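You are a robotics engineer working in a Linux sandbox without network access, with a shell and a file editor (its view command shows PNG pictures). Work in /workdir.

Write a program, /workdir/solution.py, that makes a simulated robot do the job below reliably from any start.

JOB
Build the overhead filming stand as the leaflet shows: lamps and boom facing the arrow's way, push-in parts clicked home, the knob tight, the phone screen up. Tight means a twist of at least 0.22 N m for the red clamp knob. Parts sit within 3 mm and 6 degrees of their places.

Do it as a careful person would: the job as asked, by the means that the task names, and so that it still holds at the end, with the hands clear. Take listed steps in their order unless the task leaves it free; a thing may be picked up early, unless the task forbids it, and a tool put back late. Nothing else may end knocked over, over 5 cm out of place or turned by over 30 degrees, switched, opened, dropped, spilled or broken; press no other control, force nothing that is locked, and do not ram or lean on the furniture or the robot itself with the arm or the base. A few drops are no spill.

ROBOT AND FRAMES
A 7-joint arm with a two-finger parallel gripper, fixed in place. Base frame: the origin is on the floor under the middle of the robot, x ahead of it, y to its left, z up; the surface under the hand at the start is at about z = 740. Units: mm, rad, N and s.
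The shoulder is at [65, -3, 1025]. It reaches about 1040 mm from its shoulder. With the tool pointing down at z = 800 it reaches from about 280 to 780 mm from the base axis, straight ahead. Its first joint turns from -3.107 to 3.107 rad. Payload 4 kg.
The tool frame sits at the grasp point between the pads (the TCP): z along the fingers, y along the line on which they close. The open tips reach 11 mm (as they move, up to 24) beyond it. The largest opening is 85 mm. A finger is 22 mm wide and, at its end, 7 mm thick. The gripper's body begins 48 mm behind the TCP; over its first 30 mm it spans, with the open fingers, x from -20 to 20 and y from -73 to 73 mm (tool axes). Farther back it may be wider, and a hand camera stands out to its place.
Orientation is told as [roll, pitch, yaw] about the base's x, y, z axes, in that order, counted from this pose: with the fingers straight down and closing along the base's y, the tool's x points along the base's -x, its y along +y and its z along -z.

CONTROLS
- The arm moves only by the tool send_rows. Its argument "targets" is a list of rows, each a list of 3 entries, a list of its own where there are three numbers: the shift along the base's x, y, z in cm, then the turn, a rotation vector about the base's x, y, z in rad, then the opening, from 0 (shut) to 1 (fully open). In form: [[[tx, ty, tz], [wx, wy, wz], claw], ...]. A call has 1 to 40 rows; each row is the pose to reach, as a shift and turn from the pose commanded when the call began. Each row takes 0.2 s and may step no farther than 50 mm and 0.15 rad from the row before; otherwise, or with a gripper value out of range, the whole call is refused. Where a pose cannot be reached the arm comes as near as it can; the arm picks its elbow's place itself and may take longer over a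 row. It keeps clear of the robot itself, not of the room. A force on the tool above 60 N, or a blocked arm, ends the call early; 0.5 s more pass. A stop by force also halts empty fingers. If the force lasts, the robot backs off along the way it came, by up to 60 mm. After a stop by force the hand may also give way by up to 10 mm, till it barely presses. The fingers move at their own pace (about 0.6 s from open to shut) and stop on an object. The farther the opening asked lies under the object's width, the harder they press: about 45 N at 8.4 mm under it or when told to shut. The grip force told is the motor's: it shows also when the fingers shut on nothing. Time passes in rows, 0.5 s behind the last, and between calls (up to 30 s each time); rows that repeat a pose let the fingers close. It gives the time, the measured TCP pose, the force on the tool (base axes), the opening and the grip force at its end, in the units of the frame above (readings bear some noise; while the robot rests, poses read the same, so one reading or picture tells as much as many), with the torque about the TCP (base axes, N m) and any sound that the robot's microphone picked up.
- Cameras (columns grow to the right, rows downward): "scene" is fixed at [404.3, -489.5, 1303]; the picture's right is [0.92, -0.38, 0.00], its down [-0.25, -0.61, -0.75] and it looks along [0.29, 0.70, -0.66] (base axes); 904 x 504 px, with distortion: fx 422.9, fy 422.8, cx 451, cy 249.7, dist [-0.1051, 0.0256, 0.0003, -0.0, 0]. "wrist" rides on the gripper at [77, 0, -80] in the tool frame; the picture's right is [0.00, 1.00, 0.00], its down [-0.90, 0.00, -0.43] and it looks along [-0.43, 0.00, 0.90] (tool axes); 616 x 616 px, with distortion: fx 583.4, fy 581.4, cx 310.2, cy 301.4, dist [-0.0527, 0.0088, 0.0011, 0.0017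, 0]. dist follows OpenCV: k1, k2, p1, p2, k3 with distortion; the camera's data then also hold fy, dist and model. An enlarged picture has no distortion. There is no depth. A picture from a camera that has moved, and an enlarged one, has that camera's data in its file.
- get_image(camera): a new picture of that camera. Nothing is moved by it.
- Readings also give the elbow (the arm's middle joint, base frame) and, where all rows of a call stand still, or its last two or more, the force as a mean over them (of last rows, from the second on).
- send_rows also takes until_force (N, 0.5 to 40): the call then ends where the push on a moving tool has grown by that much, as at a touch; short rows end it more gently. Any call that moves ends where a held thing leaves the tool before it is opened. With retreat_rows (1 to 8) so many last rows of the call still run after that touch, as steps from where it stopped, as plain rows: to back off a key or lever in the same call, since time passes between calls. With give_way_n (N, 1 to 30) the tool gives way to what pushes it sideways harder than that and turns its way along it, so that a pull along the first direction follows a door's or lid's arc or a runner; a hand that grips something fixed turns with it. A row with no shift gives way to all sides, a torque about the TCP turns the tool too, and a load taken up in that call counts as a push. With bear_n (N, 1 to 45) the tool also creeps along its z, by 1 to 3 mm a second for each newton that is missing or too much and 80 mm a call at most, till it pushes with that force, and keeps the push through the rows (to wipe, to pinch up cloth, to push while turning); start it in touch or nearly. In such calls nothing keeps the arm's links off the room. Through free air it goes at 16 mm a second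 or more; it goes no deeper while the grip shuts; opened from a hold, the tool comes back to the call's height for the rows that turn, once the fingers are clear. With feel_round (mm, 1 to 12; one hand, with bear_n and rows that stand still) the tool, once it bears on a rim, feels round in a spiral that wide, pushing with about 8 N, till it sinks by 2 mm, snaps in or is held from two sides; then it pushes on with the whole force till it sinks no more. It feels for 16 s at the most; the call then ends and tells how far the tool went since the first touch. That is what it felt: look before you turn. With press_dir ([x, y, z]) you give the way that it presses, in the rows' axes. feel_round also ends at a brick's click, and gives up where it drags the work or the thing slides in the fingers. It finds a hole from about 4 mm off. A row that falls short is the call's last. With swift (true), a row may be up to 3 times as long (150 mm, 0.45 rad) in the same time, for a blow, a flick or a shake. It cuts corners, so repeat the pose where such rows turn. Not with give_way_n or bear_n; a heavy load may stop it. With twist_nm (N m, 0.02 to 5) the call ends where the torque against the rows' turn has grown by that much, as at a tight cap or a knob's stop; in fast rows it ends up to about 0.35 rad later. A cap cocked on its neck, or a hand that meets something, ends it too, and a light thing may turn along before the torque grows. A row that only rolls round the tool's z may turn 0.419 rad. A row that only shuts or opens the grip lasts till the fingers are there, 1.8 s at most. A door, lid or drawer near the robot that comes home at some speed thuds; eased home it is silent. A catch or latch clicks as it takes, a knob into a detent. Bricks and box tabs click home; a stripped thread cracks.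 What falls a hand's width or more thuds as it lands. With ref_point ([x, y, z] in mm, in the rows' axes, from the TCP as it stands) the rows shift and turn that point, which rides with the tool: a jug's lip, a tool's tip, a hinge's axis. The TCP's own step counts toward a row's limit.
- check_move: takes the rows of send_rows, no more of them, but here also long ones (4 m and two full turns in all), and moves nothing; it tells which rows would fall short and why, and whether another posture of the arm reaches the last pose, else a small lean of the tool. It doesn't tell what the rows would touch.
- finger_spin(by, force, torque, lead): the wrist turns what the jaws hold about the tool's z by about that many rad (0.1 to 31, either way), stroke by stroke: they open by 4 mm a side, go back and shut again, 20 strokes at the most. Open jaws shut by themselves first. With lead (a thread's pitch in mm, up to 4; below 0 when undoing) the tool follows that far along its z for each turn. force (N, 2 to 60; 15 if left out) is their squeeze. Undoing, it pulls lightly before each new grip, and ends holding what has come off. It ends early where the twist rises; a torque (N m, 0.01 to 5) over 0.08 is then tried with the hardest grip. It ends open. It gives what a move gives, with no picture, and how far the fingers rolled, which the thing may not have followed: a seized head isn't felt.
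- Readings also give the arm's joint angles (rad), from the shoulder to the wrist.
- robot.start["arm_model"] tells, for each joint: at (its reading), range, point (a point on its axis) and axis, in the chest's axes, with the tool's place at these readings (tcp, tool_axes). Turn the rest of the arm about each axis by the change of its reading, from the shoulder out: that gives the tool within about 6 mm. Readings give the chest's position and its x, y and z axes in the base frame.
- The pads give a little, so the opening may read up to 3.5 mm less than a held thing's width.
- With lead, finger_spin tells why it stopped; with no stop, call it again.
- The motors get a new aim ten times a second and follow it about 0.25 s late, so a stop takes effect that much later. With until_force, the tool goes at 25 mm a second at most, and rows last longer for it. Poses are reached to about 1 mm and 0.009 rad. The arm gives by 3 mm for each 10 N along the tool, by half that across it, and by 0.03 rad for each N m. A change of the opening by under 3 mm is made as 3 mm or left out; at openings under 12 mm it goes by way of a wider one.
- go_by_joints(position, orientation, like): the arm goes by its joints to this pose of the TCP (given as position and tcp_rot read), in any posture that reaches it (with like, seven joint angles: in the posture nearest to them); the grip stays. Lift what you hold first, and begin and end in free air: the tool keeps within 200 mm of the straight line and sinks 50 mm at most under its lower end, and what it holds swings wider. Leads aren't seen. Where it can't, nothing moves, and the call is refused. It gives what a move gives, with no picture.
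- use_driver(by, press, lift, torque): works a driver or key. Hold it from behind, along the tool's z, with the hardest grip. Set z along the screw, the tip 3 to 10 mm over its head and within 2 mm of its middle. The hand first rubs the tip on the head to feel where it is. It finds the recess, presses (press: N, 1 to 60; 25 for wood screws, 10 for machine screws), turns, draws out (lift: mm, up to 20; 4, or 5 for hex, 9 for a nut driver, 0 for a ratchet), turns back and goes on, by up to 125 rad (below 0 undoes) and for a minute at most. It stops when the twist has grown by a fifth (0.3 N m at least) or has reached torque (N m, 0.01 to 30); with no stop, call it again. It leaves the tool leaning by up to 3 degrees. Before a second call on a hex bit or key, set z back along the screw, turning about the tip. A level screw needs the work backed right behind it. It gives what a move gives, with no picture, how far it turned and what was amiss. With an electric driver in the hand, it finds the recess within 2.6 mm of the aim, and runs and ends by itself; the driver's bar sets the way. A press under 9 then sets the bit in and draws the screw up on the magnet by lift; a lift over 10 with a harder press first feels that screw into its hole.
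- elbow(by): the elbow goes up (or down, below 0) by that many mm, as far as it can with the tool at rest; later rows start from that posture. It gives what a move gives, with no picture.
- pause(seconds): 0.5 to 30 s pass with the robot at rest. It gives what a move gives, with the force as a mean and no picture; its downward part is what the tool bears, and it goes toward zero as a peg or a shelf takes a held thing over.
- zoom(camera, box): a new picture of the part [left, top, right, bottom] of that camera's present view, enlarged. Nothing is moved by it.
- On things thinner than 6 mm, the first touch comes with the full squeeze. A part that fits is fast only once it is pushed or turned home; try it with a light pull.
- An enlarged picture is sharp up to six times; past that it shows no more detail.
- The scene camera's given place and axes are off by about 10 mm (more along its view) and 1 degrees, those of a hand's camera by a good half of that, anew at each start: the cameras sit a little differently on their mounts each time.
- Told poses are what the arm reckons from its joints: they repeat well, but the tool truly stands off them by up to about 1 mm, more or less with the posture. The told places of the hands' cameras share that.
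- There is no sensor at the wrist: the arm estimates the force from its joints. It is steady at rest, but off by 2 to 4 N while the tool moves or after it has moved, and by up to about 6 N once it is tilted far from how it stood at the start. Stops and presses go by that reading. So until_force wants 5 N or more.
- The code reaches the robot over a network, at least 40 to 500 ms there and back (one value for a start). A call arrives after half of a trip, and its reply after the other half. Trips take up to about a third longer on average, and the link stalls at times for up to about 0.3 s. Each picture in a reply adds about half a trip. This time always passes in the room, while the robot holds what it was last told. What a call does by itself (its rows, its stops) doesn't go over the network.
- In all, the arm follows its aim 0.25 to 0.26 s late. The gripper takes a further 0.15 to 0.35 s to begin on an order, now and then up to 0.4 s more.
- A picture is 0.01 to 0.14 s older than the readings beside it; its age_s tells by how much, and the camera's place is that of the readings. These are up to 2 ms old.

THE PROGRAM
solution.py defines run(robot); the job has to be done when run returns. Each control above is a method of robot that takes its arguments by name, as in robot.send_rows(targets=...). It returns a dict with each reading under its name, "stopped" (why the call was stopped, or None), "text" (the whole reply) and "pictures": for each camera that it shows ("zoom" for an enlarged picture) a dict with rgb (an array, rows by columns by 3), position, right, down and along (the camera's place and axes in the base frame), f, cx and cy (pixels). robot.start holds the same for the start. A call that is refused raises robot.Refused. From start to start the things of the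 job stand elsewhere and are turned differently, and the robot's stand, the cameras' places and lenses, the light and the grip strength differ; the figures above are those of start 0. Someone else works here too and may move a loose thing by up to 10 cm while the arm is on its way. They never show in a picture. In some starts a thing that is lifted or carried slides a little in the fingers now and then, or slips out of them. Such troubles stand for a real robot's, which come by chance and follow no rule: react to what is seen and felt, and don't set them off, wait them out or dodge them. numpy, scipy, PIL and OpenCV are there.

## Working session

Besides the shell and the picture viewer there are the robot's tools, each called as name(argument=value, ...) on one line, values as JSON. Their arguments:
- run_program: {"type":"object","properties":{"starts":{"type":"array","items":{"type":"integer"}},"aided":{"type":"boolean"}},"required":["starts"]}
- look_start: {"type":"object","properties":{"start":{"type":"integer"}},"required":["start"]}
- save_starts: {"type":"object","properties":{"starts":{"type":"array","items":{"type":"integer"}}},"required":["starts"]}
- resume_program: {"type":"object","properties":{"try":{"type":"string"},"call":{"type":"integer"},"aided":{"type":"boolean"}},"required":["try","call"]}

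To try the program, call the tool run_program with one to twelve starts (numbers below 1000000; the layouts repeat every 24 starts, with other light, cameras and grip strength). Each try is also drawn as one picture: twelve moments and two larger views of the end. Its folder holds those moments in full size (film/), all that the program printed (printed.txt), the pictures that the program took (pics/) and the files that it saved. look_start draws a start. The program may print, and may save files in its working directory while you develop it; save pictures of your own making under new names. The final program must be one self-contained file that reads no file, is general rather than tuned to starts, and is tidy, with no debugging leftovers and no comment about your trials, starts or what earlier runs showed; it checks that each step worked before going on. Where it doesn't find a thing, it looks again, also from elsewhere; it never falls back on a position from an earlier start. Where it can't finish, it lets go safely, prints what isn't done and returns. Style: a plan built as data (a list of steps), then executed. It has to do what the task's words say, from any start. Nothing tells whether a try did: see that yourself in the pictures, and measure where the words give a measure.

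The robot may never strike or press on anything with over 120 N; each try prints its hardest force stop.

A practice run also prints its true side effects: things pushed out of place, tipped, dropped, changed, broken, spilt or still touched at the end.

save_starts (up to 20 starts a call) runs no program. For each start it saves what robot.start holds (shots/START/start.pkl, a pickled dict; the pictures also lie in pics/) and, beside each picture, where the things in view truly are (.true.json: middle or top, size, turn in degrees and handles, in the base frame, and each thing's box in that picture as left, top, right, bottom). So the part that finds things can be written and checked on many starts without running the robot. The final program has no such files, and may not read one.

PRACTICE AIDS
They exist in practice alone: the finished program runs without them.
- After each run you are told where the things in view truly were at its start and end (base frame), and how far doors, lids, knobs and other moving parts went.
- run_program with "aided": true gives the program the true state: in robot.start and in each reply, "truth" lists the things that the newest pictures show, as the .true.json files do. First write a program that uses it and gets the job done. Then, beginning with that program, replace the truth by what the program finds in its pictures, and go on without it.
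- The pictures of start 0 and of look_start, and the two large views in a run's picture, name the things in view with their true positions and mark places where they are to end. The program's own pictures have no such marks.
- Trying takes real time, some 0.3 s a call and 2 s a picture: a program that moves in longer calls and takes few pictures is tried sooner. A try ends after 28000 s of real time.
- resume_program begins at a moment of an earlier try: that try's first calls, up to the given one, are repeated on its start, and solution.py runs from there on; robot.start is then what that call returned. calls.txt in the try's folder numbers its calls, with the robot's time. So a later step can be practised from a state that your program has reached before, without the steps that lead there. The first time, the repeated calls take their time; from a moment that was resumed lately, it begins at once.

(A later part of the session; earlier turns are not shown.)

```bash
cd /workdir; cat src/a_head.py src/b_solids.py src/c_models.py
```

```text
"""Builds the overhead filming stand.

The parts are found by fitting models of them to the edges in the wrist camera's pictures.
Each step of PLAN picks one part, measures how it sits in the fingers, fits it and checks it.
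Units are mm, rad and N; poses are 4 x 4 matrices in the base frame unless said otherwise.
"""
import copy
import itertools
import re
from dataclasses import dataclass
from functools import cache

import cv2
import numpy as np
from scipy.optimize import least_squares
from scipy.spatial.transform import Rotation

PI = np.pi
UP = np.array([0.0, 0.0, 1.0])


class Trouble(Exception):
    """An attempt went wrong; the step may be tried again."""


# ---------------------------------------------------------------- poses

def pose(shift=(0, 0, 0), turn=(0, 0, 0)):
    T = np.eye(4)
    T[:3, :3] = cv2.Rodrigues(np.array(turn, float))[0]
    T[:3, 3] = shift
    return T


def spin(angle):
    return pose(turn=(0, 0, angle))


def inverse(T):
    out = np.eye(4)
    out[:3, :3] = T[:3, :3].T
    out[:3, 3] = -T[:3, :3].T @ T[:3, 3]
    return out


def apply(T, points):
    return np.asarray(points, float) @ T[:3, :3].T + T[:3, 3]


def shifted(T, shift):
    return pose(shift) @ T


def turned(T, turn, about):
    """T turned by a rotation vector about a point."""
    return pose(about, turn) @ shifted(T, -np.asarray(about, float))


def turn_between(A, B):
    """The rotation vector that takes the axes of A to those of B."""
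    return Rotation.from_matrix(B[:3, :3] @ A[:3, :3].T).as_rotvec()


def halfway(A, B):
    return turned(shifted(A, (B - A)[:3, 3] / 2), turn_between(A, B) / 2, (A + B)[:3, 3] / 2)


def unit(v):
    return v / np.maximum(np.linalg.norm(v, axis=-1, keepdims=True), 1e-12)


def length(v):
    return float(np.linalg.norm(v))


def swing(a, b):
    """The smallest rotation vector that takes direction a to direction b."""
    axis = np.cross(a, b)
    return unit(axis) * np.arctan2(length(axis), np.dot(a, b))


def heading(v):
    return float(np.arctan2(v[1], v[0]))


def second(pair):
    return pair[1]


def wrap(angle):
    return (angle + PI) % (2 * PI) - PI


# ---------------------------------------------------------------- solids

def rect(a, b, radius=0.0):
    corners = np.array([[1, 1], [-1, 1], [-1, -1], [1, -1]]) * [a / 2 - radius, b / 2 - radius]
    if not radius:
        return corners
    arcs = [(k + np.linspace(0, 1, 5)) * PI / 2 for k in range(4)]
    return np.vstack([c + radius * np.c_[np.cos(t), np.sin(t)] for c, t in zip(corners, arcs)])


def disc(diameter, sides=32):
    t = np.arange(sides) * 2 * PI / sides
    return diameter / 2 * np.c_[np.cos(t), np.sin(t)]


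class Solid:
    """An outline drawn up through levels (z, or z and an inset), less its holes."""

    def __init__(self, outline, levels, at=(0, 0), colour=None, holes=()):
        outline = np.array(outline, float)
        half = np.abs(outline).max(0)
        levels = [level if isinstance(level, tuple) else (level, 0) for level in levels]
        rings = np.array([np.c_[outline * (1 - inset / half) + at, np.full(len(outline), z)]
                          for z, inset in levels])
        ahead = np.roll(rings, -1, axis=1)
        sides = unit(np.cross(ahead[:-1] - rings[:-1], rings[1:] - rings[:-1]))
        caps = np.tile(UP, (1, len(outline), 1))
        normals = np.concatenate([-caps, sides, caps])
        level_edges = rings, ahead, normals[:-1], normals[1:]
        rising_edges = rings[:-1], rings[1:], np.roll(sides, 1, axis=1), sides
        self.edges = [np.vstack([a.reshape(-1, 3), b.reshape(-1, 3)])
                      for a, b in zip(level_edges, rising_edges)]
        self.corners = rings.reshape(-1, 3)
        self.normals = np.vstack([sides.reshape(-1, 3), -UP, UP])
        self.offsets = (self.corners @ self.normals.T).max(0)
        self.low, self.high = self.corners.min(0), self.corners.max(0)
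        self.colour, self.holes = colour, holes

    def depth(self, points):
        """How far points lie inside the material (below 0: outside)."""
        depth = (self.offsets - points @ self.normals.T).min(-1)
        for hole in self.holes:
            depth = np.minimum(depth, (points @ hole.normals[:-2].T - hole.offsets[:-2]).max(-1))
        return depth

    def span(self, eye, points):
        """Where each line of sight enters and leaves the hull, in shares of its length."""
        rate = (points - eye) @ self.normals.T
        rate[np.abs(rate) < 1e-9] = 1e-9
        share = (self.offsets - self.normals @ eye) / rate
        return (np.where(rate < 0, share, 0).max(1).clip(0, 1),
                np.where(rate > 0, share, 1).min(1).clip(0, 1))

    def blocks(self, eye, points):
        """The share of each line of sight that runs through material."""
        enter, leave = self.span(eye, points)
        share = np.maximum(leave - enter, 0)
        for hole in self.holes:
            a, b = hole.span(eye, points)
            share -= np.maximum(np.minimum(b, leave) - np.maximum(a, enter), 0)
        return share

    def surface(self, step):
        """Points on the hull, about one step apart, with their normals."""
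        middle, half = self.corners.mean(0), (self.high - self.low) / 2
        ticks = [(np.arange(n) + 0.5) / n * 2 - 1 for n in np.ceil(2 * half / step).astype(int)]
        rays = [np.array(list(itertools.product(*(ticks[:k] + [[-1, 1]] + ticks[k + 1:])))) * half
                for k in range(3)]
        rays = np.vstack(rays) + self.low + half - middle
        reach = (rays @ self.normals.T) / (self.offsets - self.normals @ middle)
        return middle + rays / reach.max(1)[:, None], self.normals[reach.argmax(1)]


class Shape:
    """A rigid thing made of solids, with samples of its edges and of its coloured faces."""

    def __init__(self, solids, step=2.0):
        self.solids, self.step = solids, step
        self.corners = np.vstack([s.corners for s in solids])
        self.low, self.high = self.corners.min(0), self.corners.max(0)
        self.middle = (self.low + self.high) / 2
        self.radius = length(self.high - self.low) / 2
        self.balls = np.array([[*(s.low + s.high) / 2, length(s.high - s.low) / 2] for s in solids])
        self.sample_edges(step)
        self.sample_faces(2 * step)

    def holds(self, points):
        return np.any([s.depth(points) > 0 for s in self.solids], axis=0)

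    def sample_edges(self, step):
        every = [s for solid in self.solids for s in (solid, *solid.holes)]
        a, b, left, right = (np.vstack(c) for c in zip(*(s.edges for s in every)))
        size = np.linalg.norm(b - a, axis=1)
        count = np.ceil(size / step).astype(int)
        edge = np.repeat(np.arange(len(a)), count)
        share = np.concatenate([(np.arange(n) + 0.5) / n for n in count])
        points = a[edge] + (b - a)[edge] * share[:, None]
        along, left, right = unit(b - a)[edge], left[edge], right[edge]
        sharp = (left * right).sum(1) < 0.8
        across = np.cross(along, left)
        around = sum(self.holds(points + 0.1 * (np.cos(t) * left + np.sin(t) * across)).astype(int)
                     for t in (np.arange(12) + 0.5) * PI / 6)
        real = (around > 0) & (around < 12) & ((around != 6) | ~sharp)
        self.points, self.along, self.sharp = points[real], along[real], sharp[real]
        self.left, self.right, self.size = left[real], right[real], (size / count)[edge][real]

    def sample_faces(self, step):
        found = [s.surface(step) for s in self.solids]
        points, normals = (np.vstack(c) for c in zip(*found))
        colours = np.repeat([s.colour or "" for s in self.solids], [len(p) for p, _ in found])
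        bare = self.holds(points - 0.05 * normals) & ~self.holds(points + 0.05 * normals)
        self.skin, self.skin_normals, self.skin_colours = points[bare], normals[bare], colours[bare]

    def hides(self, eye, points):
        """Which points the shape hides from the eye, all in the shape's own frame."""
        hidden = np.zeros(len(points), bool)
        far = np.linalg.norm(points - eye, axis=1)
        balls = self.balls[:, :3] - eye
        ahead = (balls @ (points - eye).T / far).clip(0, far)
        passing = (balls ** 2).sum(1)[:, None] - 2 * ahead * (balls @ (points - eye).T / far) + ahead ** 2
        passing = passing < self.balls[:, 3:] ** 2
        for k in np.flatnonzero(passing.any(1)):
            near = passing[k] & ~hidden
            if near.any():
                hidden[near] = self.solids[k].blocks(eye, points[near]) * far[near] > 0.05
        return hidden

    def outline(self, eye):
        """The edge samples that show from the eye: sharp edges and the rims of round faces."""
        sight = eye - self.points
        rim = ((sight * self.left).sum(1) > 0) != ((sight * self.right).sum(1) > 0)
        index = np.flatnonzero(self.sharp | rim)
        return index[~self.hides(eye, self.points[index])]




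def distances(points, shape, most):
    """About how far points, in a shape's frame, are from it, up to most (below 0: inside)."""
    far = np.full(len(points), float(most))
    for box in (shape, *shape.solids):
        near = ((points > box.low - most) & (points < box.high + most)).all(1)
        if box is shape and not near.any():
            break
        if box is not shape and near.any():
            far[near] = np.minimum(far[near], -box.depth(points[near]))
    return far


def clearance(shape, T, others, most=25.0):
    """About the least distance from the shape to the other things, up to most (below 0: overlap)."""
    least = most
    for other, U in others:
        if length(apply(T, shape.middle) - apply(U, other.middle)) < shape.radius + other.radius + most:
            least = min(least, distances(apply(inverse(U) @ T, shape.points), other, most).min(),
                        distances(apply(inverse(T) @ U, other.points), shape, most).min())
    return least
# ---------------------------------------------------------------- the kit

BOARD_THICKNESS, PIN, SLOT = 9.0, -66.3, 104.0


def block(a, b, levels, at=(0, 0), colour=None, holes=()):
    return Solid(rect(a, b), levels, at, colour, holes)


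def socket(outer, inner, levels, at, colour):
    return Solid(outer, levels, at, colour, [Solid(inner, levels, at)])


def foot_shape():
    """Origin under the plate's middle, x along the arrow. The whole stand is told in this frame."""
    return Shape([
        Solid(rect(124, 124, 8), [0, 12], colour="blue"),
        socket(rect(34, 34), rect(20.3, 20.3), [12, 40], (8, 0), "blue"),
        socket(rect(20, 20), rect(10.3, 10.3), [12, 25], (44, 45), "blue"),
        socket(rect(20, 20), rect(10.3, 10.3), [12, 25], (44, -45), "blue"),
        socket(disc(20), disc(8.3), [12, 25], (-40, -43), "blue"),
        block(16, 8, [12, 12.3], (38, 0), "yellow"),
        Solid([[13, 0], [0, 11], [0, -11]], [12, 12.3], (46, 0), "yellow")])


def board_shape():
    """The parts board with its holders, in the foot's frame."""
    brackets = [block(a, b, [0, 5], (sx * (70 - a / 2), sy * (70 - b / 2)), "dark")
                for sx in (1, -1) for sy in (1, -1) for a, b in ((30, 8), (8, 30))]
    return Shape([
        block(700, 260, [-BOARD_THICKNESS, 0], (38, 20), "wood"), *brackets,
        socket(rect(22, 22), rect(9, 9), [0, 12], (-127, 10), "dark"),
        socket(rect(40, 40), rect(21, 21), [0, 24], (-127, 95), "dark"),
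        socket(rect(24, 24), rect(11, 11), [0, 12], (-197, 95), "dark"),
        socket(rect(24, 24), rect(11, 11), [0, 12], (-262, 95), "dark"),
        socket(rect(38, 60), rect(31, 15), [0, 13], (223, -20), "dark"),
        block(40, 96, [0, 9], (328, -20), "dark")], 5.0)


def microphone_shape():
    return Shape([
        Solid(disc(8, 16), [0, 12]),
        Solid(disc(15), [12, 55], colour="steel"),
        Solid(disc(24), [(55, 3.5), 61, 78, (81.5, 2.8), (84, 8)], colour="dark")], 1.5)


def lamp_shape():
    """The light faces along x."""
    head = [(64, 2.5), (64.7, 0.7), 66.5, 89.5, (91.3, 0.7), (92, 2.5)]
    return Shape([
        block(10, 10, [0, 12]),
        Solid(disc(16), [12, 64], colour="dark"),
        Solid(rect(22, 36, 2.6), head, colour="white"),
        block(0.4, 30, [67, 89], (11.2, 0), "yellow")], 1.5)


def column_shape():
    return Shape([
        block(20, 20, [(0, 0.8), 0.8, 133], colour="steel"),
        block(34, 34, [133, 141], colour="dark"),
        block(20, 20, [141, 156.5, (159, 1.6)], colour="steel"),
        Solid(disc(7.6, 16), [159, 166, (167.5, 1.2)])], 1.5)


def boom_shape():
    """Origin under the square hole; the slot lies along x, the pin behind."""
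    holes = [block(20.3, 20.3, [0, 20]), block(30.3, 14.3, [0, 20], (SLOT, 0))]
    return Shape([
        Solid(rect(223, 32, 6), [0, 20], (23.5, 0), "brown", holes),
        Solid(disc(8, 16), [20, 51, (54, 1.5)], (PIN, 0))])


def knob_shape():
    star = disc(42, 24)
    star[1::2] *= 39 / 42
    teeth = [Solid(star[[k - 1, k, k + 1]], [3, 14], colour="red") for k in range(0, 24, 2)]
    bore = [Solid(disc(8.5), [0, 14])]
    return Shape([Solid(star[1::2], [3, 14], colour="red", holes=bore), *teeth,
                  Solid(disc(34), [0, 3], colour="red", holes=bore)], 1.5)


def weight_shape():
    return Shape([socket(disc(38), disc(9), [0, 14], (0, 0), "grey")], 1.5)


def cradle_shape():
    solids = [block(30, 14, [0, 12]), block(40, 56, [12, 17], colour="yellow")]
    for sy in (1, -1):
        window = block(20, 17, [12, 17], (0, sy * 50))
        solids.append(block(67, 38.5, [12, 17], (0, sy * 47.25), "yellow", [window]))
        for sx in (1, -1):
            solids.append(block(2, 30.5, [17, 23.5], (sx * 32.5, sy * 51.25)))
            solids.append(block(17, 2, [17, 23.5], (sx * 21.5, sy * 65.5)))
    return Shape(solids)


def phone_shape():
    """The speaker's slit lies along y."""
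    return Shape([
        Solid(rect(58, 124, 7.5), [0, 8], colour="red"),
        Solid(rect(53.5, 119.5, 5), [8, 8.2], colour="glass"),
        block(14, 1.6, [8.2, 8.4], (0, 56))])


FOOT, BOARD = foot_shape(), board_shape()
TABLE = Shape([block(1800, 700, [-40, -BOARD_THICKNESS], (38, 70))], 60.0)
LEAFLET = Shape([block(420, 305, [-3, 0], (0, 152.5))], 6.0)
LEAFLET_PLACE = pose((38, 197, -7), (PI / 3, 0, 0))
EASEL = Shape([block(420, 192, [-BOARD_THICKNESS, -6], (38, 293))], 8.0)
WALL = Shape([block(1800, 40, [-40, 900], (38, 450))], 60.0)
SHAPES = {"foot": FOOT, "microphone": microphone_shape(), "lamp": lamp_shape(), "column": column_shape(),
          "boom": boom_shape(), "knob": knob_shape(), "weight": weight_shape(),
          "cradle": cradle_shape(), "phone": phone_shape()}


# ---------------------------------------------------------------- the hand

OPEN = 85.0
WRIST = 310.0
CAMERA_PITCH = 0.4448
CAMERA = pose((77, 0, -80.9), (0, -CAMERA_PITCH, 0)) @ spin(PI / 2)
DOWN = pose(turn=(0, PI, 0))


def tip_reach(gap):
    """How far the finger tips stand out beyond the TCP at an opening."""
    return 11 + float(np.sqrt(57.1 ** 2 - (37.6 - (OPEN - gap) / 2) ** 2)) - 43


@cache
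def finger_shape(gap):
    """The fingers at an opening in whole mm, in the tool's frame."""
    tip, half = tip_reach(gap), gap / 2
    solids = []
    for side in (1, -1):
        solids += [block(22, 7.5, [tip - 38, tip], (0, side * (half + 3.75))),
                   block(22, 15, [tip - 42, tip - 22], (0, side * (half + 8))),
                   block(40, 31, [tip - 62, tip - 38], (0, side * (half + 16)))]
    return Shape(solids, 4.0)


@cache
def hand_shape(gap):
    """The fingers with their linkage, the gripper's body, the cameras and the wrist."""
    return Shape([
        *finger_shape(gap).solids, block(40, 2 * max(64, gap / 2 + 31), [-98, -48]),
        Solid(disc(84, 12), [-150, -66]), Solid(disc(100, 12), [-WRIST - 45, -140]),
        block(170, 46, [-125, -68], (17, 0)), block(45, 96, [-185, -130], (60, 0))], 7.0)
```

```bash
cd /workdir; cat src/d_view.py src/e_search.py src/e_search2.py
```

```text
# ---------------------------------------------------------------- pictures

def camera_pose(picture):
    T = np.eye(4)
    axes = np.array([picture["right"], picture["down"], picture["along"]], float).T
    T[:3, :3] = Rotation.from_matrix(axes).as_matrix()
    T[:3, 3] = picture["position"]
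    return T


class View:
    """A picture without distortion, and the pose of the camera that took it."""

    def __init__(self, picture, mount=None, hand=()):
        self.K = np.array([[picture["f"], 0, picture["cx"]],
                           [0, picture.get("fy", picture["f"]), picture["cy"]], [0, 0, 1.0]])
        self.rgb = np.ascontiguousarray(picture["rgb"], np.uint8)
        if "dist" in picture:
            self.rgb = cv2.undistort(self.rgb, self.K, np.array(picture["dist"], float))
        self.told = camera_pose(picture)
        self.mount = np.eye(4) if mount is None else mount
        self.hand = list(hand)
        self.tones = {}

    @property
    def pose(self):
        return self.told @ self.mount

    def project(self, points):
        """Pixels and depths of points."""
        local = apply(inverse(self.pose), points)
        depth = np.maximum(local[..., 2], 1e-3)
        return local[..., :2] / depth[..., None] * self.K.diagonal()[:2] + self.K[:2, 2], depth

    def covers(self, points, border=4):
        pixels, depth = self.project(points)
        size = np.array(self.rgb.shape[1::-1])
        return (depth > 20) & (pixels > border).all(-1) & (pixels < size - 1 - border).all(-1)

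    def shows(self, points, others):
        """Which points are in the picture and not behind the hand or the other things."""
        seen = self.covers(points)
        for shape, T in [*self.hand, *others]:
            if seen.any():
                back = inverse(T)
                seen[seen] = ~shape.hides(apply(back, self.pose[:3, 3]), apply(back, points[seen]))
        return seen

    def tone(self, blur):
        """The picture on a log scale, on which edges count alike in light and in shade."""
        if blur not in self.tones:
            self.tones = {blur: np.log(cv2.GaussianBlur(self.rgb.astype(np.float32), (0, 0), blur) + 25)}
        return self.tones[blur]


def lookup(image, pixels):
    pixels = np.ascontiguousarray(pixels, np.float32)
    return cv2.remap(image, pixels, None, cv2.INTER_LINEAR, borderMode=cv2.BORDER_REPLICATE)


# ---------------------------------------------------------------- fitting shapes to edges

FAINT_EDGE = 0.012
ANY = (-9, 9)
COLOURS = {  # ranges of red over green, green over blue, and green, on the log scale
    "red": ((0.3, 9), (-9, 0.25), ANY), "yellow": ((-0.1, 0.4), (0.3, 9), ANY),
    "brown": ((0.15, 0.5), (0.05, 0.5), ANY), "grey": ((-0.2, 0.22), (-9, 0.3), ANY),
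    "white": ((-0.2, 0.22), (-9, 0.25), (4.5, 9)), "dark": (ANY, ANY, (0, 4.8)),
    "glass": ((-0.2, 0.2), ANY, ANY)}


def find_edges(view, points, along, reach):
    """Searches across each projected edge, up to reach mm, for the picture's edge.

    Gives the normals of the planes of sight, the offsets in mm and the edges' clearness.
    """
    pixels, depth = view.project(points)
    tangent = unit(view.project(points + 0.1 * along)[0] - pixels)
    across = np.c_[-tangent[:, 1], tangent[:, 0]]
    scale = view.K[0, 0] / depth
    span = max(2.5, reach * float(np.median(scale)))
    stride = max(1.0, span / 14)
    steps = np.arange(-int(span / stride) - 2, int(span / stride) + 3) * stride
    image = view.tone(0.8 if stride < 1.5 else 1.6)
    line = pixels[:, None] + steps[:, None] * across[:, None]
    before, middle, after = (lookup(image, line + k * 1.5 * tangent[:, None]) for k in (-1, 0, 1))
    profile = (before + middle + after) / 3
    slope = np.linalg.norm(profile[:, 2:] - profile[:, :-2], axis=2) / 2
    aslant = np.linalg.norm(after - before, axis=2)[:, 2:-2] / 3 * stride
    a, b, c = slope[:, :-2], slope[:, 1:-1], slope[:, 2:]
    peak = (b >= a) & (b > c) & (aslant < 0.45 * b + 0.003)
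    clear = peak * b ** 2 / (b ** 2 + (2 * FAINT_EDGE) ** 2) * (b > 0.7 * FAINT_EDGE)
    merit = clear * (b / b.max(1, keepdims=True).clip(1e-6)) ** 0.25 * np.exp(-(steps[2:-2] / span) ** 2)
    rows, best = np.arange(len(points)), merit.argmax(1)
    a, b, c = a[rows, best], b[rows, best], c[rows, best]
    between = ((a - c) / np.minimum(2 * (a - 2 * b + c), -1e-9)).clip(-0.5, 0.5)
    offset = (steps[2:-2][best] + between * stride) / scale
    slant = ((pixels - view.K[:2, 2]) / view.K.diagonal()[:2] * across).sum(1)
    return np.c_[across, -slant] @ view.pose[:3, :3].T, offset, clear[rows, best]


def visible_edges(shape, T, view, others, most=500):
    """Points, directions and lengths, in the shape's frame, of its edges that a view shows."""
    eye = apply(inverse(T), view.pose[:3, 3])
    index = shape.outline(eye)
    index = index[view.shows(apply(T, shape.points[index]), others)]
    skip = len(index) // most + 1
    index = index[::skip]
    points, along = shape.points[index], shape.along[index]
    size = shape.size[index] * skip * np.linalg.norm(np.cross(along, unit(points - eye)), axis=1)
    return points, along, size


def edge_terms(view, T, edges, reach):
    """One view's part in a least-squares step: points, normals, offsets and weights."""
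    points, along, size = edges
    points = apply(T, points)
    normals, offset, clear = find_edges(view, points, along @ T[:3, :3].T, reach)
    pixel = float(np.median(view.project(points)[1])) / view.K[0, 0]
    noise = max(0.35 * reach, 0.6 * pixel)
    return points, normals, offset, size * clear / (noise ** 2 + offset ** 2) / 8


def slopes(points, normals, about):
    return np.c_[normals, np.cross(points - about, normals)]


def nudged(T, step, about):
    return shifted(turned(T, step[3:], about), step[:3])


def fit(shape, T, views, others=(), reaches=(5, 3, 2, 1.2, 0.7, 0.4), slack=None):
    """The pose near T that lays the shape's edges on those in the views.

    slack tells how far T may be off: along and about the three axes of a frame.
    """
    axes, spread = slack or (np.eye(3), (30, 30, 30, 0.7, 0.7, 0.7))
    scaled = np.kron(np.eye(2), axes) / spread
    prior = scaled @ scaled.T
    first = T
    for reach in reaches:
        sights = [(view, visible_edges(shape, T, view, others)) for view in views]
        for _ in range(3):
            about = apply(T, shape.middle)
            moved = np.r_[about - apply(first, shape.middle), turn_between(first, T)]
            A, b = prior.copy(), -prior @ moved
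            for view, edges in sights:
                if len(edges[0]) > 5:
                    points, normals, offset, weight = edge_terms(view, T, edges, reach)
                    J = slopes(points, normals, about)
                    A += J.T @ (J * weight[:, None])
                    b += J.T @ (offset * weight)
            T = nudged(T, np.linalg.solve(A, b), about)
    return T


def agreement(shape, T, views, others=(), tolerance=0.5):
    """The share of the shape's visible edges that the views bear out, and their length in mm."""
    good = total = 0.0
    for view in views:
        points, along, size = visible_edges(shape, T, view, others)
        if len(points) > 5:
            points = apply(T, points)
            _, offset, clear = find_edges(view, points, along @ T[:3, :3].T, 2 * tolerance)
            pixel = view.project(points)[1] / view.K[0, 0]
            good += (size * clear * np.exp(-offset ** 2 / (tolerance ** 2 + pixel ** 2))).sum()
            total += size.sum()
    return good / max(total, 1e-6), total


def colouring(shape, T, views, others=(), colours=tuple(COLOURS)):
    """How much of the shape's faces the views show in their colours, and how much they show in all."""
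    good = total = 1e-6
    for view in views:
        eye, points = apply(inverse(T), view.pose[:3, 3]), shape.skin + 0.1 * shape.skin_normals
        facing = (unit(eye - points) * shape.skin_normals).sum(1)
        index = np.flatnonzero((facing > 0.15) & np.isin(shape.skin_colours, colours))
        index = index[~shape.hides(eye, points[index]) & view.shows(apply(T, points[index]), others)]
        if len(index):
            red, green, blue = lookup(view.tone(0.8), view.project(apply(T, points[index]))[0][None])[0].T
            tone = np.c_[red - green, green - blue, green]
            low, high = np.array([COLOURS[c] for c in shape.skin_colours[index]]).transpose(2, 0, 1)
            good += facing[index] @ ((tone > low) & (tone < high)).all(1)
            total += facing[index].sum()
    return good, total


def calibrate(shape, T, views, mount, others=(), reaches=(12, 9, 7, 5, 4, 3, 2, 1.5)):
    """Fits the shape's pose together with the camera's error on its mount (changed in place)."""
    prior = np.diag(1 / np.array([50, 50, 50, 0.5, 0.5, 0.5, 6, 6, 6, 0.02, 0.02, 0.02]) ** 2)
    for reach in reaches:
        sights = [(view, visible_edges(shape, T, view, others, 900)) for view in views]
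        for _ in range(3):
            about = apply(T, shape.middle)
            A = prior.copy()
            b = -prior @ np.r_[np.zeros(6), mount[:3, 3], turn_between(np.eye(4), mount)]
            for view, edges in sights:
                if len(edges[0]) > 5:
                    points, normals, offset, weight = edge_terms(view, T, edges, reach)
                    local = apply(inverse(view.pose), points), normals @ view.pose[:3, :3]
                    J = np.c_[slopes(points, normals, about), -slopes(*local, 0)]
                    weight *= 30 / max(weight.sum(), 30)
                    A += J.T @ (J * weight[:, None])
                    b += J.T @ (offset * weight)
            step = np.linalg.solve(A, b)
            T = nudged(T, step[:6], about)
            mount[:] = mount @ pose(step[6:9], step[9:])
    return T


def guess_mount(poses, views, mount):
    """One pose and the camera's error on its mount (changed in place) from the poses fitted in single views."""
    sightings = [inverse(view.pose) @ T for T, view in zip(poses, views)]

    def errors(x):
        T = poses[0] @ pose(x[:3], x[3:6])
        offs = [inverse(T) @ view.told @ pose(x[6:9], x[9:]) @ seen for view, seen in zip(views, sightings)]
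        return np.concatenate([x[6:9] / 10, x[9:] / 0.02,
                               *(np.r_[D[:3, 3], 100 * turn_between(np.eye(4), D)] for D in offs)])

    x = least_squares(errors, np.zeros(12), loss="soft_l1").x
    mount[:] = pose(x[6:9], x[9:])
    return poses[0] @ pose(x[:3], x[3:6])


# ---------------------------------------------------------------- finding the foot

TABLE_HEIGHT = 740.0
WARMTH = {"wood": 0.45, "blue": -0.5, "yellow": 1.3, "dark": 0.0}


def spot_foot(view, middle, radius, cell, yaws, extent):
    """The foot's rough pose and its merit, by matching warm and cold colours on the table's plane.

    extent is the half size of the piece of board round the foot that is matched.
    """
    height = TABLE_HEIGHT + BOARD_THICKNESS
    ticks = np.arange(-radius - extent, radius + extent, cell)
    ground = np.stack([*np.meshgrid(ticks, ticks), np.zeros((len(ticks),) * 2)], -1) + [*middle[:2], height + 8]
    tone = view.tone(1.6)
    warmth = lookup(tone[..., 0] - tone[..., 2], view.project(ground)[0]).clip(-0.8, 1.2)
    seen = view.covers(ground)
    if not seen.any():
        return np.eye(4), 0.0
    warmth[~seen] = np.median(warmth[seen])
    side = int(extent / cell)
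    best = np.eye(4), 0.0
    for yaw in yaws:
        pattern = np.zeros((2 * side + 1,) * 2, np.float32)
        for solid in (*BOARD.solids, *FOOT.solids):
            hull = cv2.convexHull(np.int32(16 * (apply(spin(yaw), solid.corners)[:, :2] / cell + side)))
            cv2.fillConvexPoly(pattern, hull, WARMTH[solid.colour], shift=4)
        pattern -= cv2.blur(pattern, (side // 2 * 2 + 1,) * 2)
        merit = cv2.matchTemplate(warmth, pattern - pattern.mean(), cv2.TM_CCORR) / (pattern ** 2).sum()
        row, column = np.unravel_index(merit.argmax(), merit.shape)
        if merit[row, column] > best[1]:
            best = pose([*ground[row + side, column + side, :2], height], (0, 0, yaw)), float(merit[row, column])
    return best


def fit_foot(view, guess, radius):
    """The foot's pose in one view and its agreement, from a rough guess."""
    yaws = heading(guess[:3, 0]) + np.radians(np.arange(-9, 10, 3))
    rough = spot_foot(view, guess[:3, 3], radius, 1.5, yaws, 90)[0]
    fits = [fit(FOOT, shifted(rough, (rough[:3, 3] - view.pose[:3, 3]) * farther), [view],
                reaches=(8, 6, 4, 3, 2, 1.2, 0.7)) for farther in (0, 0.025, -0.025)]
    return max(((T, agreement(FOOT, T, [view])[0]) for T in fits), key=second)




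# ---------------------------------------------------------------- finding the parts

FOLDS = {"microphone": 0, "lamp": 1, "column": 4, "boom": 1, "knob": 0, "weight": 0, "cradle": 2, "phone": 1}
DIRECTIONS = 8
TILE = 96.0


def sphere(count):
    z, t = 1 - (2 * np.arange(count) + 1) / count, np.arange(count) * PI * (3 - 5 ** 0.5)
    return np.c_[np.sqrt(1 - z ** 2) * np.cos(t), np.sqrt(1 - z ** 2) * np.sin(t), z]


SIGHTS = sphere(160)


@cache
def sketches(kind, count=48):
    """Evenly spread points, with their directions, on a part's outline as seen from each of SIGHTS."""
    shape, found = SHAPES[kind], []
    for sight in SIGHTS:
        index = shape.outline(shape.middle + 450 * sight)
        run = np.cumsum(shape.size[index] * np.linalg.norm(np.cross(shape.along[index], sight), axis=1))
        index = index[np.searchsorted(run, (np.arange(count) + 0.5) / count * run[-1])]
        found.append([shape.points[index] - shape.middle, shape.along[index]])
    return np.float32(found)


def turns_at_rest(kind, tilts, grain):
    """Rotations of a part at the given tilts, so close together that its rim moves by about grain."""
    shape, folds = SHAPES[kind], FOLDS[kind]
    girth = np.linalg.norm(shape.corners[:, :2] - shape.middle[:2], axis=1).max()
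    turns = []
    for tilt in tilts:
        flat = abs(np.sin(tilt)) < 0.01
        yaws = 1 if flat else int(np.ceil(2 * PI * shape.radius * abs(np.sin(tilt)) / grain))
        rolls = int(np.ceil(2 * PI * girth / grain / folds)) if folds else 1
        rolls = 4 // folds if folds and abs(np.cos(tilt)) < 0.01 else rolls
        turns += [spin(2 * PI * i / yaws) @ pose(turn=(0, tilt, 0)) @ spin(2 * PI * k / rolls / max(folds, 1))
                  for i in range(yaws) for k in range(rolls)]
    return np.array(turns)[:, :3, :3]


def edge_maps(view, known, blur):
    """How much each pixel speaks for an edge in each direction, leaving out those of known things."""
    tone = view.tone(0.8)
    dx, dy = (cv2.Sobel(tone, cv2.CV_32F, k, 1 - k, scale=1 / 8) for k in (1, 0))
    xx, yy, xy = (cv2.blur((a * b).sum(2), (3, 3)) for a, b in ((dx, dx), (dy, dy), (dx, dy)))
    strength = np.hypot(xx - yy, 2 * xy)
    clear, angle = strength / (strength + (4 * FAINT_EDGE) ** 2), np.arctan2(2 * xy, xx - yy)
    unknown = np.ones(clear.shape, np.uint8)
    for shape, T in known:
        points, along, size = visible_edges(shape, T, view, (), 9000)
        ends = [view.project(apply(T, points + k * along * shape.step / 2))[0] for k in (-1, 1)]
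        cv2.polylines(unknown, list(np.int32(np.stack(ends, 1).round())), False, 0, 5)
    free = np.ones(clear.shape, np.uint8)
    for shape, T in view.hand:
        for solid in shape.solids:
            corners = view.project(apply(T, solid.corners))[0].clip(-9000, 9000)
            cv2.fillConvexPoly(free, cv2.convexHull(np.int32(corners)), 0)
    free = cv2.erode(free, np.ones((9, 9)))
    maps = []
    for k in range(DIRECTIONS):
        response = clear * unknown * free * np.cos(angle - 2 * PI * k / DIRECTIONS).clip(0) ** 2
        response = cv2.GaussianBlur(cv2.dilate(response, np.ones((blur, blur))), (0, 0), blur / 3)
        response = (response - 0.6 * cv2.blur(response, (41, 41)) - 0.15) * free
        maps.append(np.pad(response, ((1, 1), (0, 0))))
    return np.float32(np.vstack(maps))


def votes(kind, turns, lifts, places, view, maps):
    """One view's votes for a part's middle at each lift over each place, with the matching turn."""
    sight = unit(view.pose[:3, 3] - places.mean(0) - lifts[:, None] * UP)
    nearest = (np.einsum("rji,rj->ri", turns, sight) @ SIGHTS.T).argmax(1)
    points, along = np.einsum("rij,rkmj->krmi", turns, sketches(kind)[nearest])
    points = (points + lifts[:, None, None] * UP).reshape(-1, 3)
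    ends = [view.project(places.mean(0) + points + k * along.reshape(-1, 3))[0] for k in (0, 1)]
    right, down = (ends[1] - ends[0]).T
    direction = np.round(np.arctan2(right, -down) / PI * DIRECTIONS) % DIRECTIONS
    lens = view.K @ view.pose[:3, :3].T
    a, b = np.float32(points @ lens.T).T[:, :, None], np.float32((places - view.pose[:3, 3]) @ lens.T).T
    depth, rows = np.maximum(a[2] + b[2], 1), view.rgb.shape[0]
    u, v = (a[0] + b[0]) / depth, ((a[1] + b[1]) / depth).clip(-1, rows)
    v += np.float32(1 + direction * (rows + 2))[:, None]
    return cv2.remap(maps, u, v, cv2.INTER_NEAREST).reshape(len(turns), -1, len(places)).mean(1)


def guesses(kind, tilts, tiles, views, maps, ground, cell):
    """Rough poses of a part at rest on the tiles, the best first."""
    shape = SHAPES[kind]
    turns = turns_at_rest(kind, tilts, 1.5 * cell)
    lifts = -((shape.corners - shape.middle) @ turns[:, 2].T).min(0)
    ticks = np.arange(cell / 2, TILE, cell) - TILE / 2
    grid = np.array([(x, y, 0) for x in ticks for y in ticks])
    found = []
    for tile in tiles:
        places = tile + grid
        places[:, 2] = ground(places)
        watching = [(view, m) for view, m in zip(views, maps) if view.covers(places[::7] + 30 * UP).any()]
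        for first in range(0, len(turns), 100):
            some = slice(first, first + 100)
            total = sum((votes(kind, turns[some], lifts[some], places, view, m) for view, m in watching),
                        np.zeros((len(turns[some]), len(places))))
            for index in np.argsort(-total, axis=None)[:30]:
                r, p = np.unravel_index(index, total.shape)
                T = pose(places[p] + lifts[some][r] * UP)
                T[:3, :3] = turns[some][r]
                found.append((total[r, p], T @ pose(-shape.middle)))
    return [T for _, T in sorted(found, key=lambda guess: -guess[0])]
```

```bash
cd /workdir; cat src/f_arm.py src/g_bench.py
```

```text
# ---------------------------------------------------------------- the arm

UPPER_ARM, FOREARM = 420.8, 314.4
LONGEST_REACH, SHORTEST_REACH = 726.0, 300.0
WRIST_BEND = 1.98
GIVE = 0.6  # mm that the commanded pose runs ahead of the tool for each N of a push
SPLAY = 0.17  # the share of a downward push by which the arm also pushes away from its base


def tool_pose(reading):
    T = pose(reading["position"])
    T[:3, :3] = Rotation.from_euler("xyz", reading["tcp_rot"]).as_matrix() @ DOWN[:3, :3]
    return T


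def lean_and_yaw(T):
    """The tool's turn as a lean of its z from straight down, after a turn about the vertical."""
    lean = swing(-UP, T[:3, 2])
    return lean, heading(-(pose(turn=-lean) @ T)[:3, 0])


def leaning(position, lean, yaw):
    return pose(position, lean) @ spin(yaw) @ DOWN


def between(A, B, extra_turns=0, step=40.0, turn=0.13):
    """Poses from A (left out) to B. The way bends round the robot, and may add full turns of yaw."""
    (lean_a, yaw_a), (lean_b, yaw_b) = lean_and_yaw(A), lean_and_yaw(B)
    a, b = A[:3, 3], B[:3, 3]
    yaw = wrap(yaw_b - yaw_a) + 2 * PI * extra_turns
    sweep = wrap(heading(b) - heading(a))
    sweep *= abs(sweep) > 0.3
    end = apply(spin(-sweep), b)
    count = int(max((length(end - a) + abs(sweep) * 800) / step, (abs(yaw) + length(lean_b - lean_a)) / turn)) + 1
    return [leaning(apply(spin(u * sweep), a + u * (end - a)), lean_a + u * (lean_b - lean_a), yaw_a + u * yaw)
            for u in np.arange(1, count + 1) / count]


class Arm:
    """The robot's controls, in terms of tool poses.

    aim is the commanded pose, load the held part, grip the tool's pose in that part's frame, width the
    opening at which it was taken; snaps and pops count the push fits that were heard to go home and to let go.
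    """

    def __init__(self, robot):
        self.robot = robot
        self.reading = robot.start
        self.aim = tool_pose(robot.start)
        self.opening = OPEN
        self.load = self.grip = None
        self.width = self.snaps = self.pops = 0
        self.mount = np.eye(4)
        self.lens = View(robot.start["pictures"]["wrist"])
        chest = np.array(robot.start["chest position"], float)
        self.shoulder = chest + np.array(robot.start["arm_model"]["point"][0]) * [1, 1, 0]

    @property
    def tool(self):
        return tool_pose(self.reading)

    @property
    def gap(self):
        return self.reading["finger_gap"]

    def posture(self, T):
        """Wrist, elbow and spare reach in mm for a tool pose, with the elbow straight up."""
        wrist = T[:3, 3] - WRIST * T[:3, 2]
        far = length(wrist - self.shoulder)
        out = (wrist - self.shoulder) / far
        along = min((far ** 2 + UPPER_ARM ** 2 - FOREARM ** 2) / (2 * far), UPPER_ARM)
        elbow = self.shoulder + along * out + np.sqrt(UPPER_ARM ** 2 - along ** 2) * unit(UP - out[2] * out)
        bend = np.arccos(np.clip(unit(wrist - elbow) @ T[:3, 2], -1, 1))
        return wrist, elbow, min(LONGEST_REACH - far, far - SHORTEST_REACH, (WRIST_BEND - bend) * 150)

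    def spare(self, T):
        return self.posture(T)[2]

    def roll(self, T):
        """About the last joint's angle at a tool pose."""
        wrist, elbow, _ = self.posture(T)
        side = unit(np.cross(UP, wrist - self.shoulder))
        side = pose(turn=swing(unit(wrist - elbow), T[:3, 2]))[:3, :3] @ side
        return np.arctan2(side @ T[:3, 0], -side @ T[:3, 1])

    def rows(self, poses, start):
        rows, last = [], np.zeros(3)
        for T in poses:
            turn = turn_between(start, T)
            last = min((turn + 2 * PI * k * unit(turn) for k in (0, -1, 1)), key=lambda w: length(w - last))
            rows.append([((T[:3, 3] - start[:3, 3]) / 10).tolist(), last.tolist(), self.opening / OPEN])
        return rows

    def listen(self, reply):
        heard = " ".join(re.findall(r"heard:.*", reply["text"]))
        self.snaps += heard.count("snap")
        self.pops += heard.count("pop")
        return reply

    def send(self, poses, **options):
        """Sends rows and keeps track of the commanded pose; gives the reason if they were stopped."""
        reading = self.reading = self.listen(self.robot.send_rows(targets=self.rows(poses, self.aim), **options))
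        self.aim = self.tool if reading["stopped"] or "out of reach" in reading["text"] else poses[-1]
        if self.load and (self.gap < self.width - 6 or "left the tool" in reading["text"]):
            self.width = 0
            raise Trouble(f"the {self.load.kind} slipped")
        return reading["stopped"]

    def follow(self, poses):
        """Moves through free air."""
        poses = [*poses, poses[-1]]
        for first in range(0, len(poses), 20):
            if self.send(poses[first:first + 20]):
                raise Trouble(f"a move was stopped: {self.reading['stopped']}")
        if not self.near(poses[-1], 2.5, 0.03) and self.near(poses[-1], 30, 0.2):
            self.aim = self.tool
            self.line(poses[-1], until_force=10)
        if not self.near(poses[-1], 4, 0.04):
            raise Trouble("the arm fell short of a pose")

    def near(self, T, far, angle):
        return length((self.tool - T)[:3, 3]) < far and length(turn_between(self.tool, T)) < angle

    def line(self, goal, step=20.0, **options):
        """Moves straight to a pose; gives the reason if it is stopped."""
        return self.send([*between(self.aim, goal, step=step, turn=0.08), goal], **options)

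    def open_to(self, opening):
        self.opening = min(opening, OPEN)
        self.send([self.aim] * 3)

    def bear(self, force, rows, way=-UP, **options):
        """Pushes with a force, which lasts till the next move."""
        way = unit(way - SPLAY * unit(self.aim[:3, 3] * [1, 1, 0]))
        if not self.send([self.aim] * rows, bear_n=force, press_dir=way.tolist(), **options):
            self.aim = shifted(self.tool, GIVE * max(0, self.reading["wrist_force"][2]) * way)

    def turns_to(self, poses):
        """How many full turns must be added to a way to keep the last joint in its range."""
        angles = self.reading["joint angles"]
        now = angles[6] + wrap(self.roll(self.aim) - angles[6])
        end = now + np.unwrap([self.roll(T) for T in (self.aim, *poses)])[-1] - self.roll(self.aim)
        return -int(np.round(end / (2 * PI)))

    def view(self, picture):
        """A picture from the wrist camera. Its pose tells the tool's more finely than the readings do."""
        tool = camera_pose(picture) @ inverse(CAMERA)
        self.aim = halfway(self.aim, tool)
        return View(picture, self.mount, [(finger_shape(round(self.gap)), tool)])

    def look(self, points=None, margin=8.0):
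        """A picture from the wrist camera, enlarged to the points if any are given."""
        if points is None:
            return self.view(self.listen(self.robot.get_image(camera="wrist"))["pictures"]["wrist"])
        self.lens.told, self.lens.mount = self.aim @ CAMERA, self.mount
        pixels, depth = self.lens.project(points)
        size = np.array(self.lens.rgb.shape[1::-1])
        low, high = pixels.min(0).clip(0, size), pixels.max(0).clip(0, size)
        half = (high - low).max() / 2 + margin * self.lens.K[0, 0] / np.median(depth)
        half = np.clip(half, size.min() / 11, size.min() / 2)
        middle = ((low + high) / 2).clip(half, size - half)
        box = [int(v) for v in np.r_[middle - half, middle + half]]
        return self.view(self.listen(self.robot.zoom(camera="wrist", box=box))["pictures"]["zoom"])


def viewing(target, distance, bearing, slant):
    """The tool pose from which the camera looks at a point along a bearing, slant off the vertical."""
    T = spin(bearing) @ pose(turn=(0, CAMERA_PITCH - slant, 0)) @ DOWN
    sight = apply(spin(bearing), (np.sin(slant), 0, -np.cos(slant)))
    return shifted(T, target - distance * sight - T[:3, :3] @ CAMERA[:3, 3])


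# ---------------------------------------------------------------- what is on the bench

KIT = ("cradle", "boom", "phone", "knob", "weight", "weight", "lamp", "lamp", "column", "microphone")
RESTS = ([0], [PI / 2, PI], np.radians([12, 24, 36, 48, 60, 72, 81, 99]))
LEAST_MERIT, GOOD_MERIT = 0.42, 0.5
COARSE, FINE = (5, 3, 2, 1.2, 0.8), (2, 1.2, 0.7, 0.4, 0.25)


@dataclass(eq=False)
class Part:
    kind: str
    pose: np.ndarray = None
    fitted: bool = False

    @property
    def shape(self):
        return SHAPES[self.kind]

    @property
    def middle(self):
        return apply(self.pose, self.shape.middle)


def merit(shape, T, views, others, least_length):
    """How well the views bear out a pose: above LEAST_MERIT the thing is there."""
    share, seen = agreement(shape, T, views, others)
    coloured, shown = colouring(shape, T, views, others)
    return share * min(1.0, seen / least_length) * min(1.0, coloured / shown / 0.7)


def level(T):
    """The rotation vector that stands the nearest of a pose's axes upright."""
    axis = T[:3, np.abs(T[2, :3]).argmax()]
    return swing(axis * np.sign(axis[2]), UP)


def plain(kind, T):
    """Of the poses in which a round part looks the same, the one that has its y level and a weight's z up."""
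    if kind not in ("microphone", "weight"):
        return T
    if kind == "weight" and T[2, 2] < 0:
        T = turned(T, PI * T[:3, 0], apply(T, SHAPES[kind].middle))
    return T @ spin(heading(T[2, :2]))


class Bench:
    """The foot, the leaflet and the parts, as last seen."""

    def __init__(self, foot):
        self.board = foot
        self.leaflet = foot @ LEAFLET_PLACE
        self.foot = Part("foot", foot, True)
        self.parts = [self.foot, *(Part(kind) for kind in KIT)]

    def loose(self, kind=None):
        """The parts that are still to be fitted and whose places are known."""
        return [part for part in self.parts if part.pose is not None and not part.fitted and kind in (None, part.kind)]

    def missing(self):
        return [part for part in self.parts if part.pose is None]

    def others(self, *but):
        return [(part.shape, part.pose) for part in self.parts if part.pose is not None and part not in but]

    def things(self, *but):
        return [(BOARD, self.board), (LEAFLET, self.leaflet), *self.others(*but)]

    def obstacles(self, *but):
        easel = self.leaflet @ inverse(LEAFLET_PLACE)
        return [*self.things(*but), (TABLE, self.board), (WALL, self.board), (EASEL, easel)]

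    def delicate(self, *but):
        """The things that a touch could knock over or push away."""
        return [(LEAFLET, self.leaflet), *((part.shape, part.pose) for part in self.loose() if part not in but)]

    def over(self, points, shape, margin=0):
        local = apply(inverse(self.board), points)[:, :2]
        return ((local > shape.low[:2] - margin) & (local < shape.high[:2] + margin)).all(1)

    def ground(self, points):
        """The height of the table, the board, a holder or the foot's plate under points."""
        local = apply(inverse(self.board), points)
        height = np.full(len(local), -BOARD_THICKNESS)
        for solid in (*BOARD.solids, FOOT.solids[0]):
            local[:, 2] = solid.high[2] - 0.1
            height = np.where(solid.depth(local) > 0, np.maximum(height, solid.high[2]), height)
        return self.board[2, 3] + height

    def grounded(self, shape, T):
        """A pose raised or lowered until the shape touches the ground."""
        skin = apply(T, shape.skin)
        return shifted(T, np.quantile(self.ground(skin) - skin[:, 2], 0.99) * UP)

    def fit_leaflet(self, views):
        self.leaflet = fit(LEAFLET, self.leaflet, views, self.others(), (25, 18, 12, 8, 5, 3, 2, 1),
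                           (np.eye(3), (30, 30, 0.1, 0.0005, 0.0005, 0.1)))

    def refit(self, part, guess, views, reaches, slack=None):
        """A part's pose near a guess, and its merit."""
        shape, others = part.shape, self.things(part)
        views = [view for view in views if view.covers(apply(guess, shape.corners)).any()]
        T = fit(shape, guess, views, others, reaches, slack)
        return T, merit(shape, T, views, others, 3 * shape.radius * min(2, len(views) or 1))

    def yellowness(self, part, T, views):
        """Above 0 if the views show yellow where a pose has the lamp's face, below 0 if they show none."""
        yellow, shown = colouring(part.shape, T, views, self.things(part), ["yellow"])
        return 2 * yellow - shown

    def at_rest(self, part, guess, views, reaches=COARSE, slack=None):
        """Like refit, for a part that lies somewhere. Fronts and the knob's top are easily mistaken."""
        T, worth = self.refit(part, guess, views, reaches, slack)
        if part.kind in ("lamp", "phone"):
            T, worth = max((T, worth), self.refit(part, T @ spin(PI), views, reaches[-1:], slack),
                           key=lambda found: found[1] + self.yellowness(part, found[0], views))
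        if part.kind == "knob" and T[2, 2] < 0:
            over = self.refit(part, turned(T, PI * T[:3, 0], apply(T, (0, 0, 8.5))), views, reaches, slack)
            T, worth = max((T, 0.9 * worth), over, key=second)
        return plain(part.kind, T), worth * self.possible(part, T, 7)

    def settle(self, part, guess, views):
        """Like at_rest, but also tries the poses round about, as parallel edges can catch a fit."""
        shape = part.shape
        best = self.at_rest(part, guess, views)
        hops = np.diag([3, 3, 7, 0.2, 0.2, 0.2]) * np.r_[np.ones(3), np.full(3, min(1, 30 / shape.radius))]
        for hop in (*hops, *-hops):
            T = nudged(best[0], hop, apply(best[0], shape.middle))
            best = max(best, self.at_rest(part, T, views, (3, 1.5, 0.8)), key=second)
        T = turned(best[0], level(best[0]), apply(best[0], shape.middle))
        flat = max((self.at_rest(part, U, views, COARSE, (np.eye(3), (30, 30, 1, 0.001, 0.001, 0.7)))
                    for U in (T, self.grounded(shape, T))), key=second)
        return flat if flat[1] > 0.95 * best[1] else best

    def review(self, views):
        """Forgets the places of loose parts that the views should show well and do not."""
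        for part in self.loose():
            others = self.things(part)
            if agreement(part.shape, part.pose, views, others)[1] > 6 * part.shape.radius:
                if self.at_rest(part, part.pose, views, (3, 1.5, 0.8))[1] < 0.6 * LEAST_MERIT:
                    part.pose = None

    def search(self, views, rests=RESTS, least=LEAST_MERIT):
        """Looks in the views for the parts whose places are not known: upright first, then lying, then leaning."""
        ticks = np.arange(-1100, 1100, TILE)
        tiles = np.array([(x, y, self.board[2, 3]) for x in ticks for y in ticks])
        tiles = tiles[(sum(view.covers(tiles, -60) for view in views) >= 2) & self.over(tiles, TABLE, TILE / 2)]
        doubtful = []
        for tilts in rests:
            maps, cell = [], 4 if len(tilts) < 3 else 6
            for part in self.missing():
                maps = maps or [edge_maps(view, self.things(), cell + 1) for view in views]
                rough = guesses(part.kind, tilts, tiles, views, maps, self.ground, cell)
                T, worth = self.best_fit(part, rough, views, 10 * len(tilts))
                note("found", part.kind, len(tilts), worth, T is not None and apply(T, part.shape.middle))
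                part.pose = T if worth > GOOD_MERIT else None
                doubtful.append((worth, part, T))
        for worth, part, T in sorted(doubtful, key=lambda found: -found[0]):
            if worth > least and part.pose is None and self.possible(part, T, 7):
                part.pose = T

    def best_fit(self, part, rough, views, tries):
        """The best of the first few distinct guesses once they are fitted, and its merit."""
        shape, fits = part.shape, []
        ends = np.array([[0, 0, 0], [0, 0, shape.high[2]], [shape.high[0] * (part.kind == "boom"), 0, 0]])
        marks = np.array([apply(T, ends).ravel() for T in rough])
        left = np.ones(len(rough), bool)
        for _ in range(20 * tries):
            if len(fits) == tries or not left.any() or any(worth > 0.6 for _, worth in fits[:-2]):
                break
            first = left.argmax()
            possible = self.possible(part, rough[first], 11)
            left &= np.abs(marks - marks[first]).max(1) > (12 if possible else 5)
            if possible:
                fits.append(self.at_rest(part, rough[first], views))
        T, worth = max(fits, key=second, default=(None, 0))
        return self.settle(part, T, views) if worth > 0.6 * LEAST_MERIT else (T, worth)

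    def possible(self, part, T, slack):
        """Whether a part could rest at a pose: borne under its middle, and not inside another thing."""
        points, middle = apply(T, part.shape.skin), apply(T, part.shape.middle)
        if any(length(middle - apply(U, shape.middle)) < 12 for shape, U in self.others(part)):
            return False
        far = np.min([distances(apply(inverse(U), points), shape, slack) for shape, U in self.obstacles(part)], 0)
        touching = np.float32(points[far < slack, :2])
        return (len(touching) > 2 and far.min() > -slack
                and cv2.pointPolygonTest(cv2.convexHull(touching), tuple(middle[:2]), True) > -12)
```

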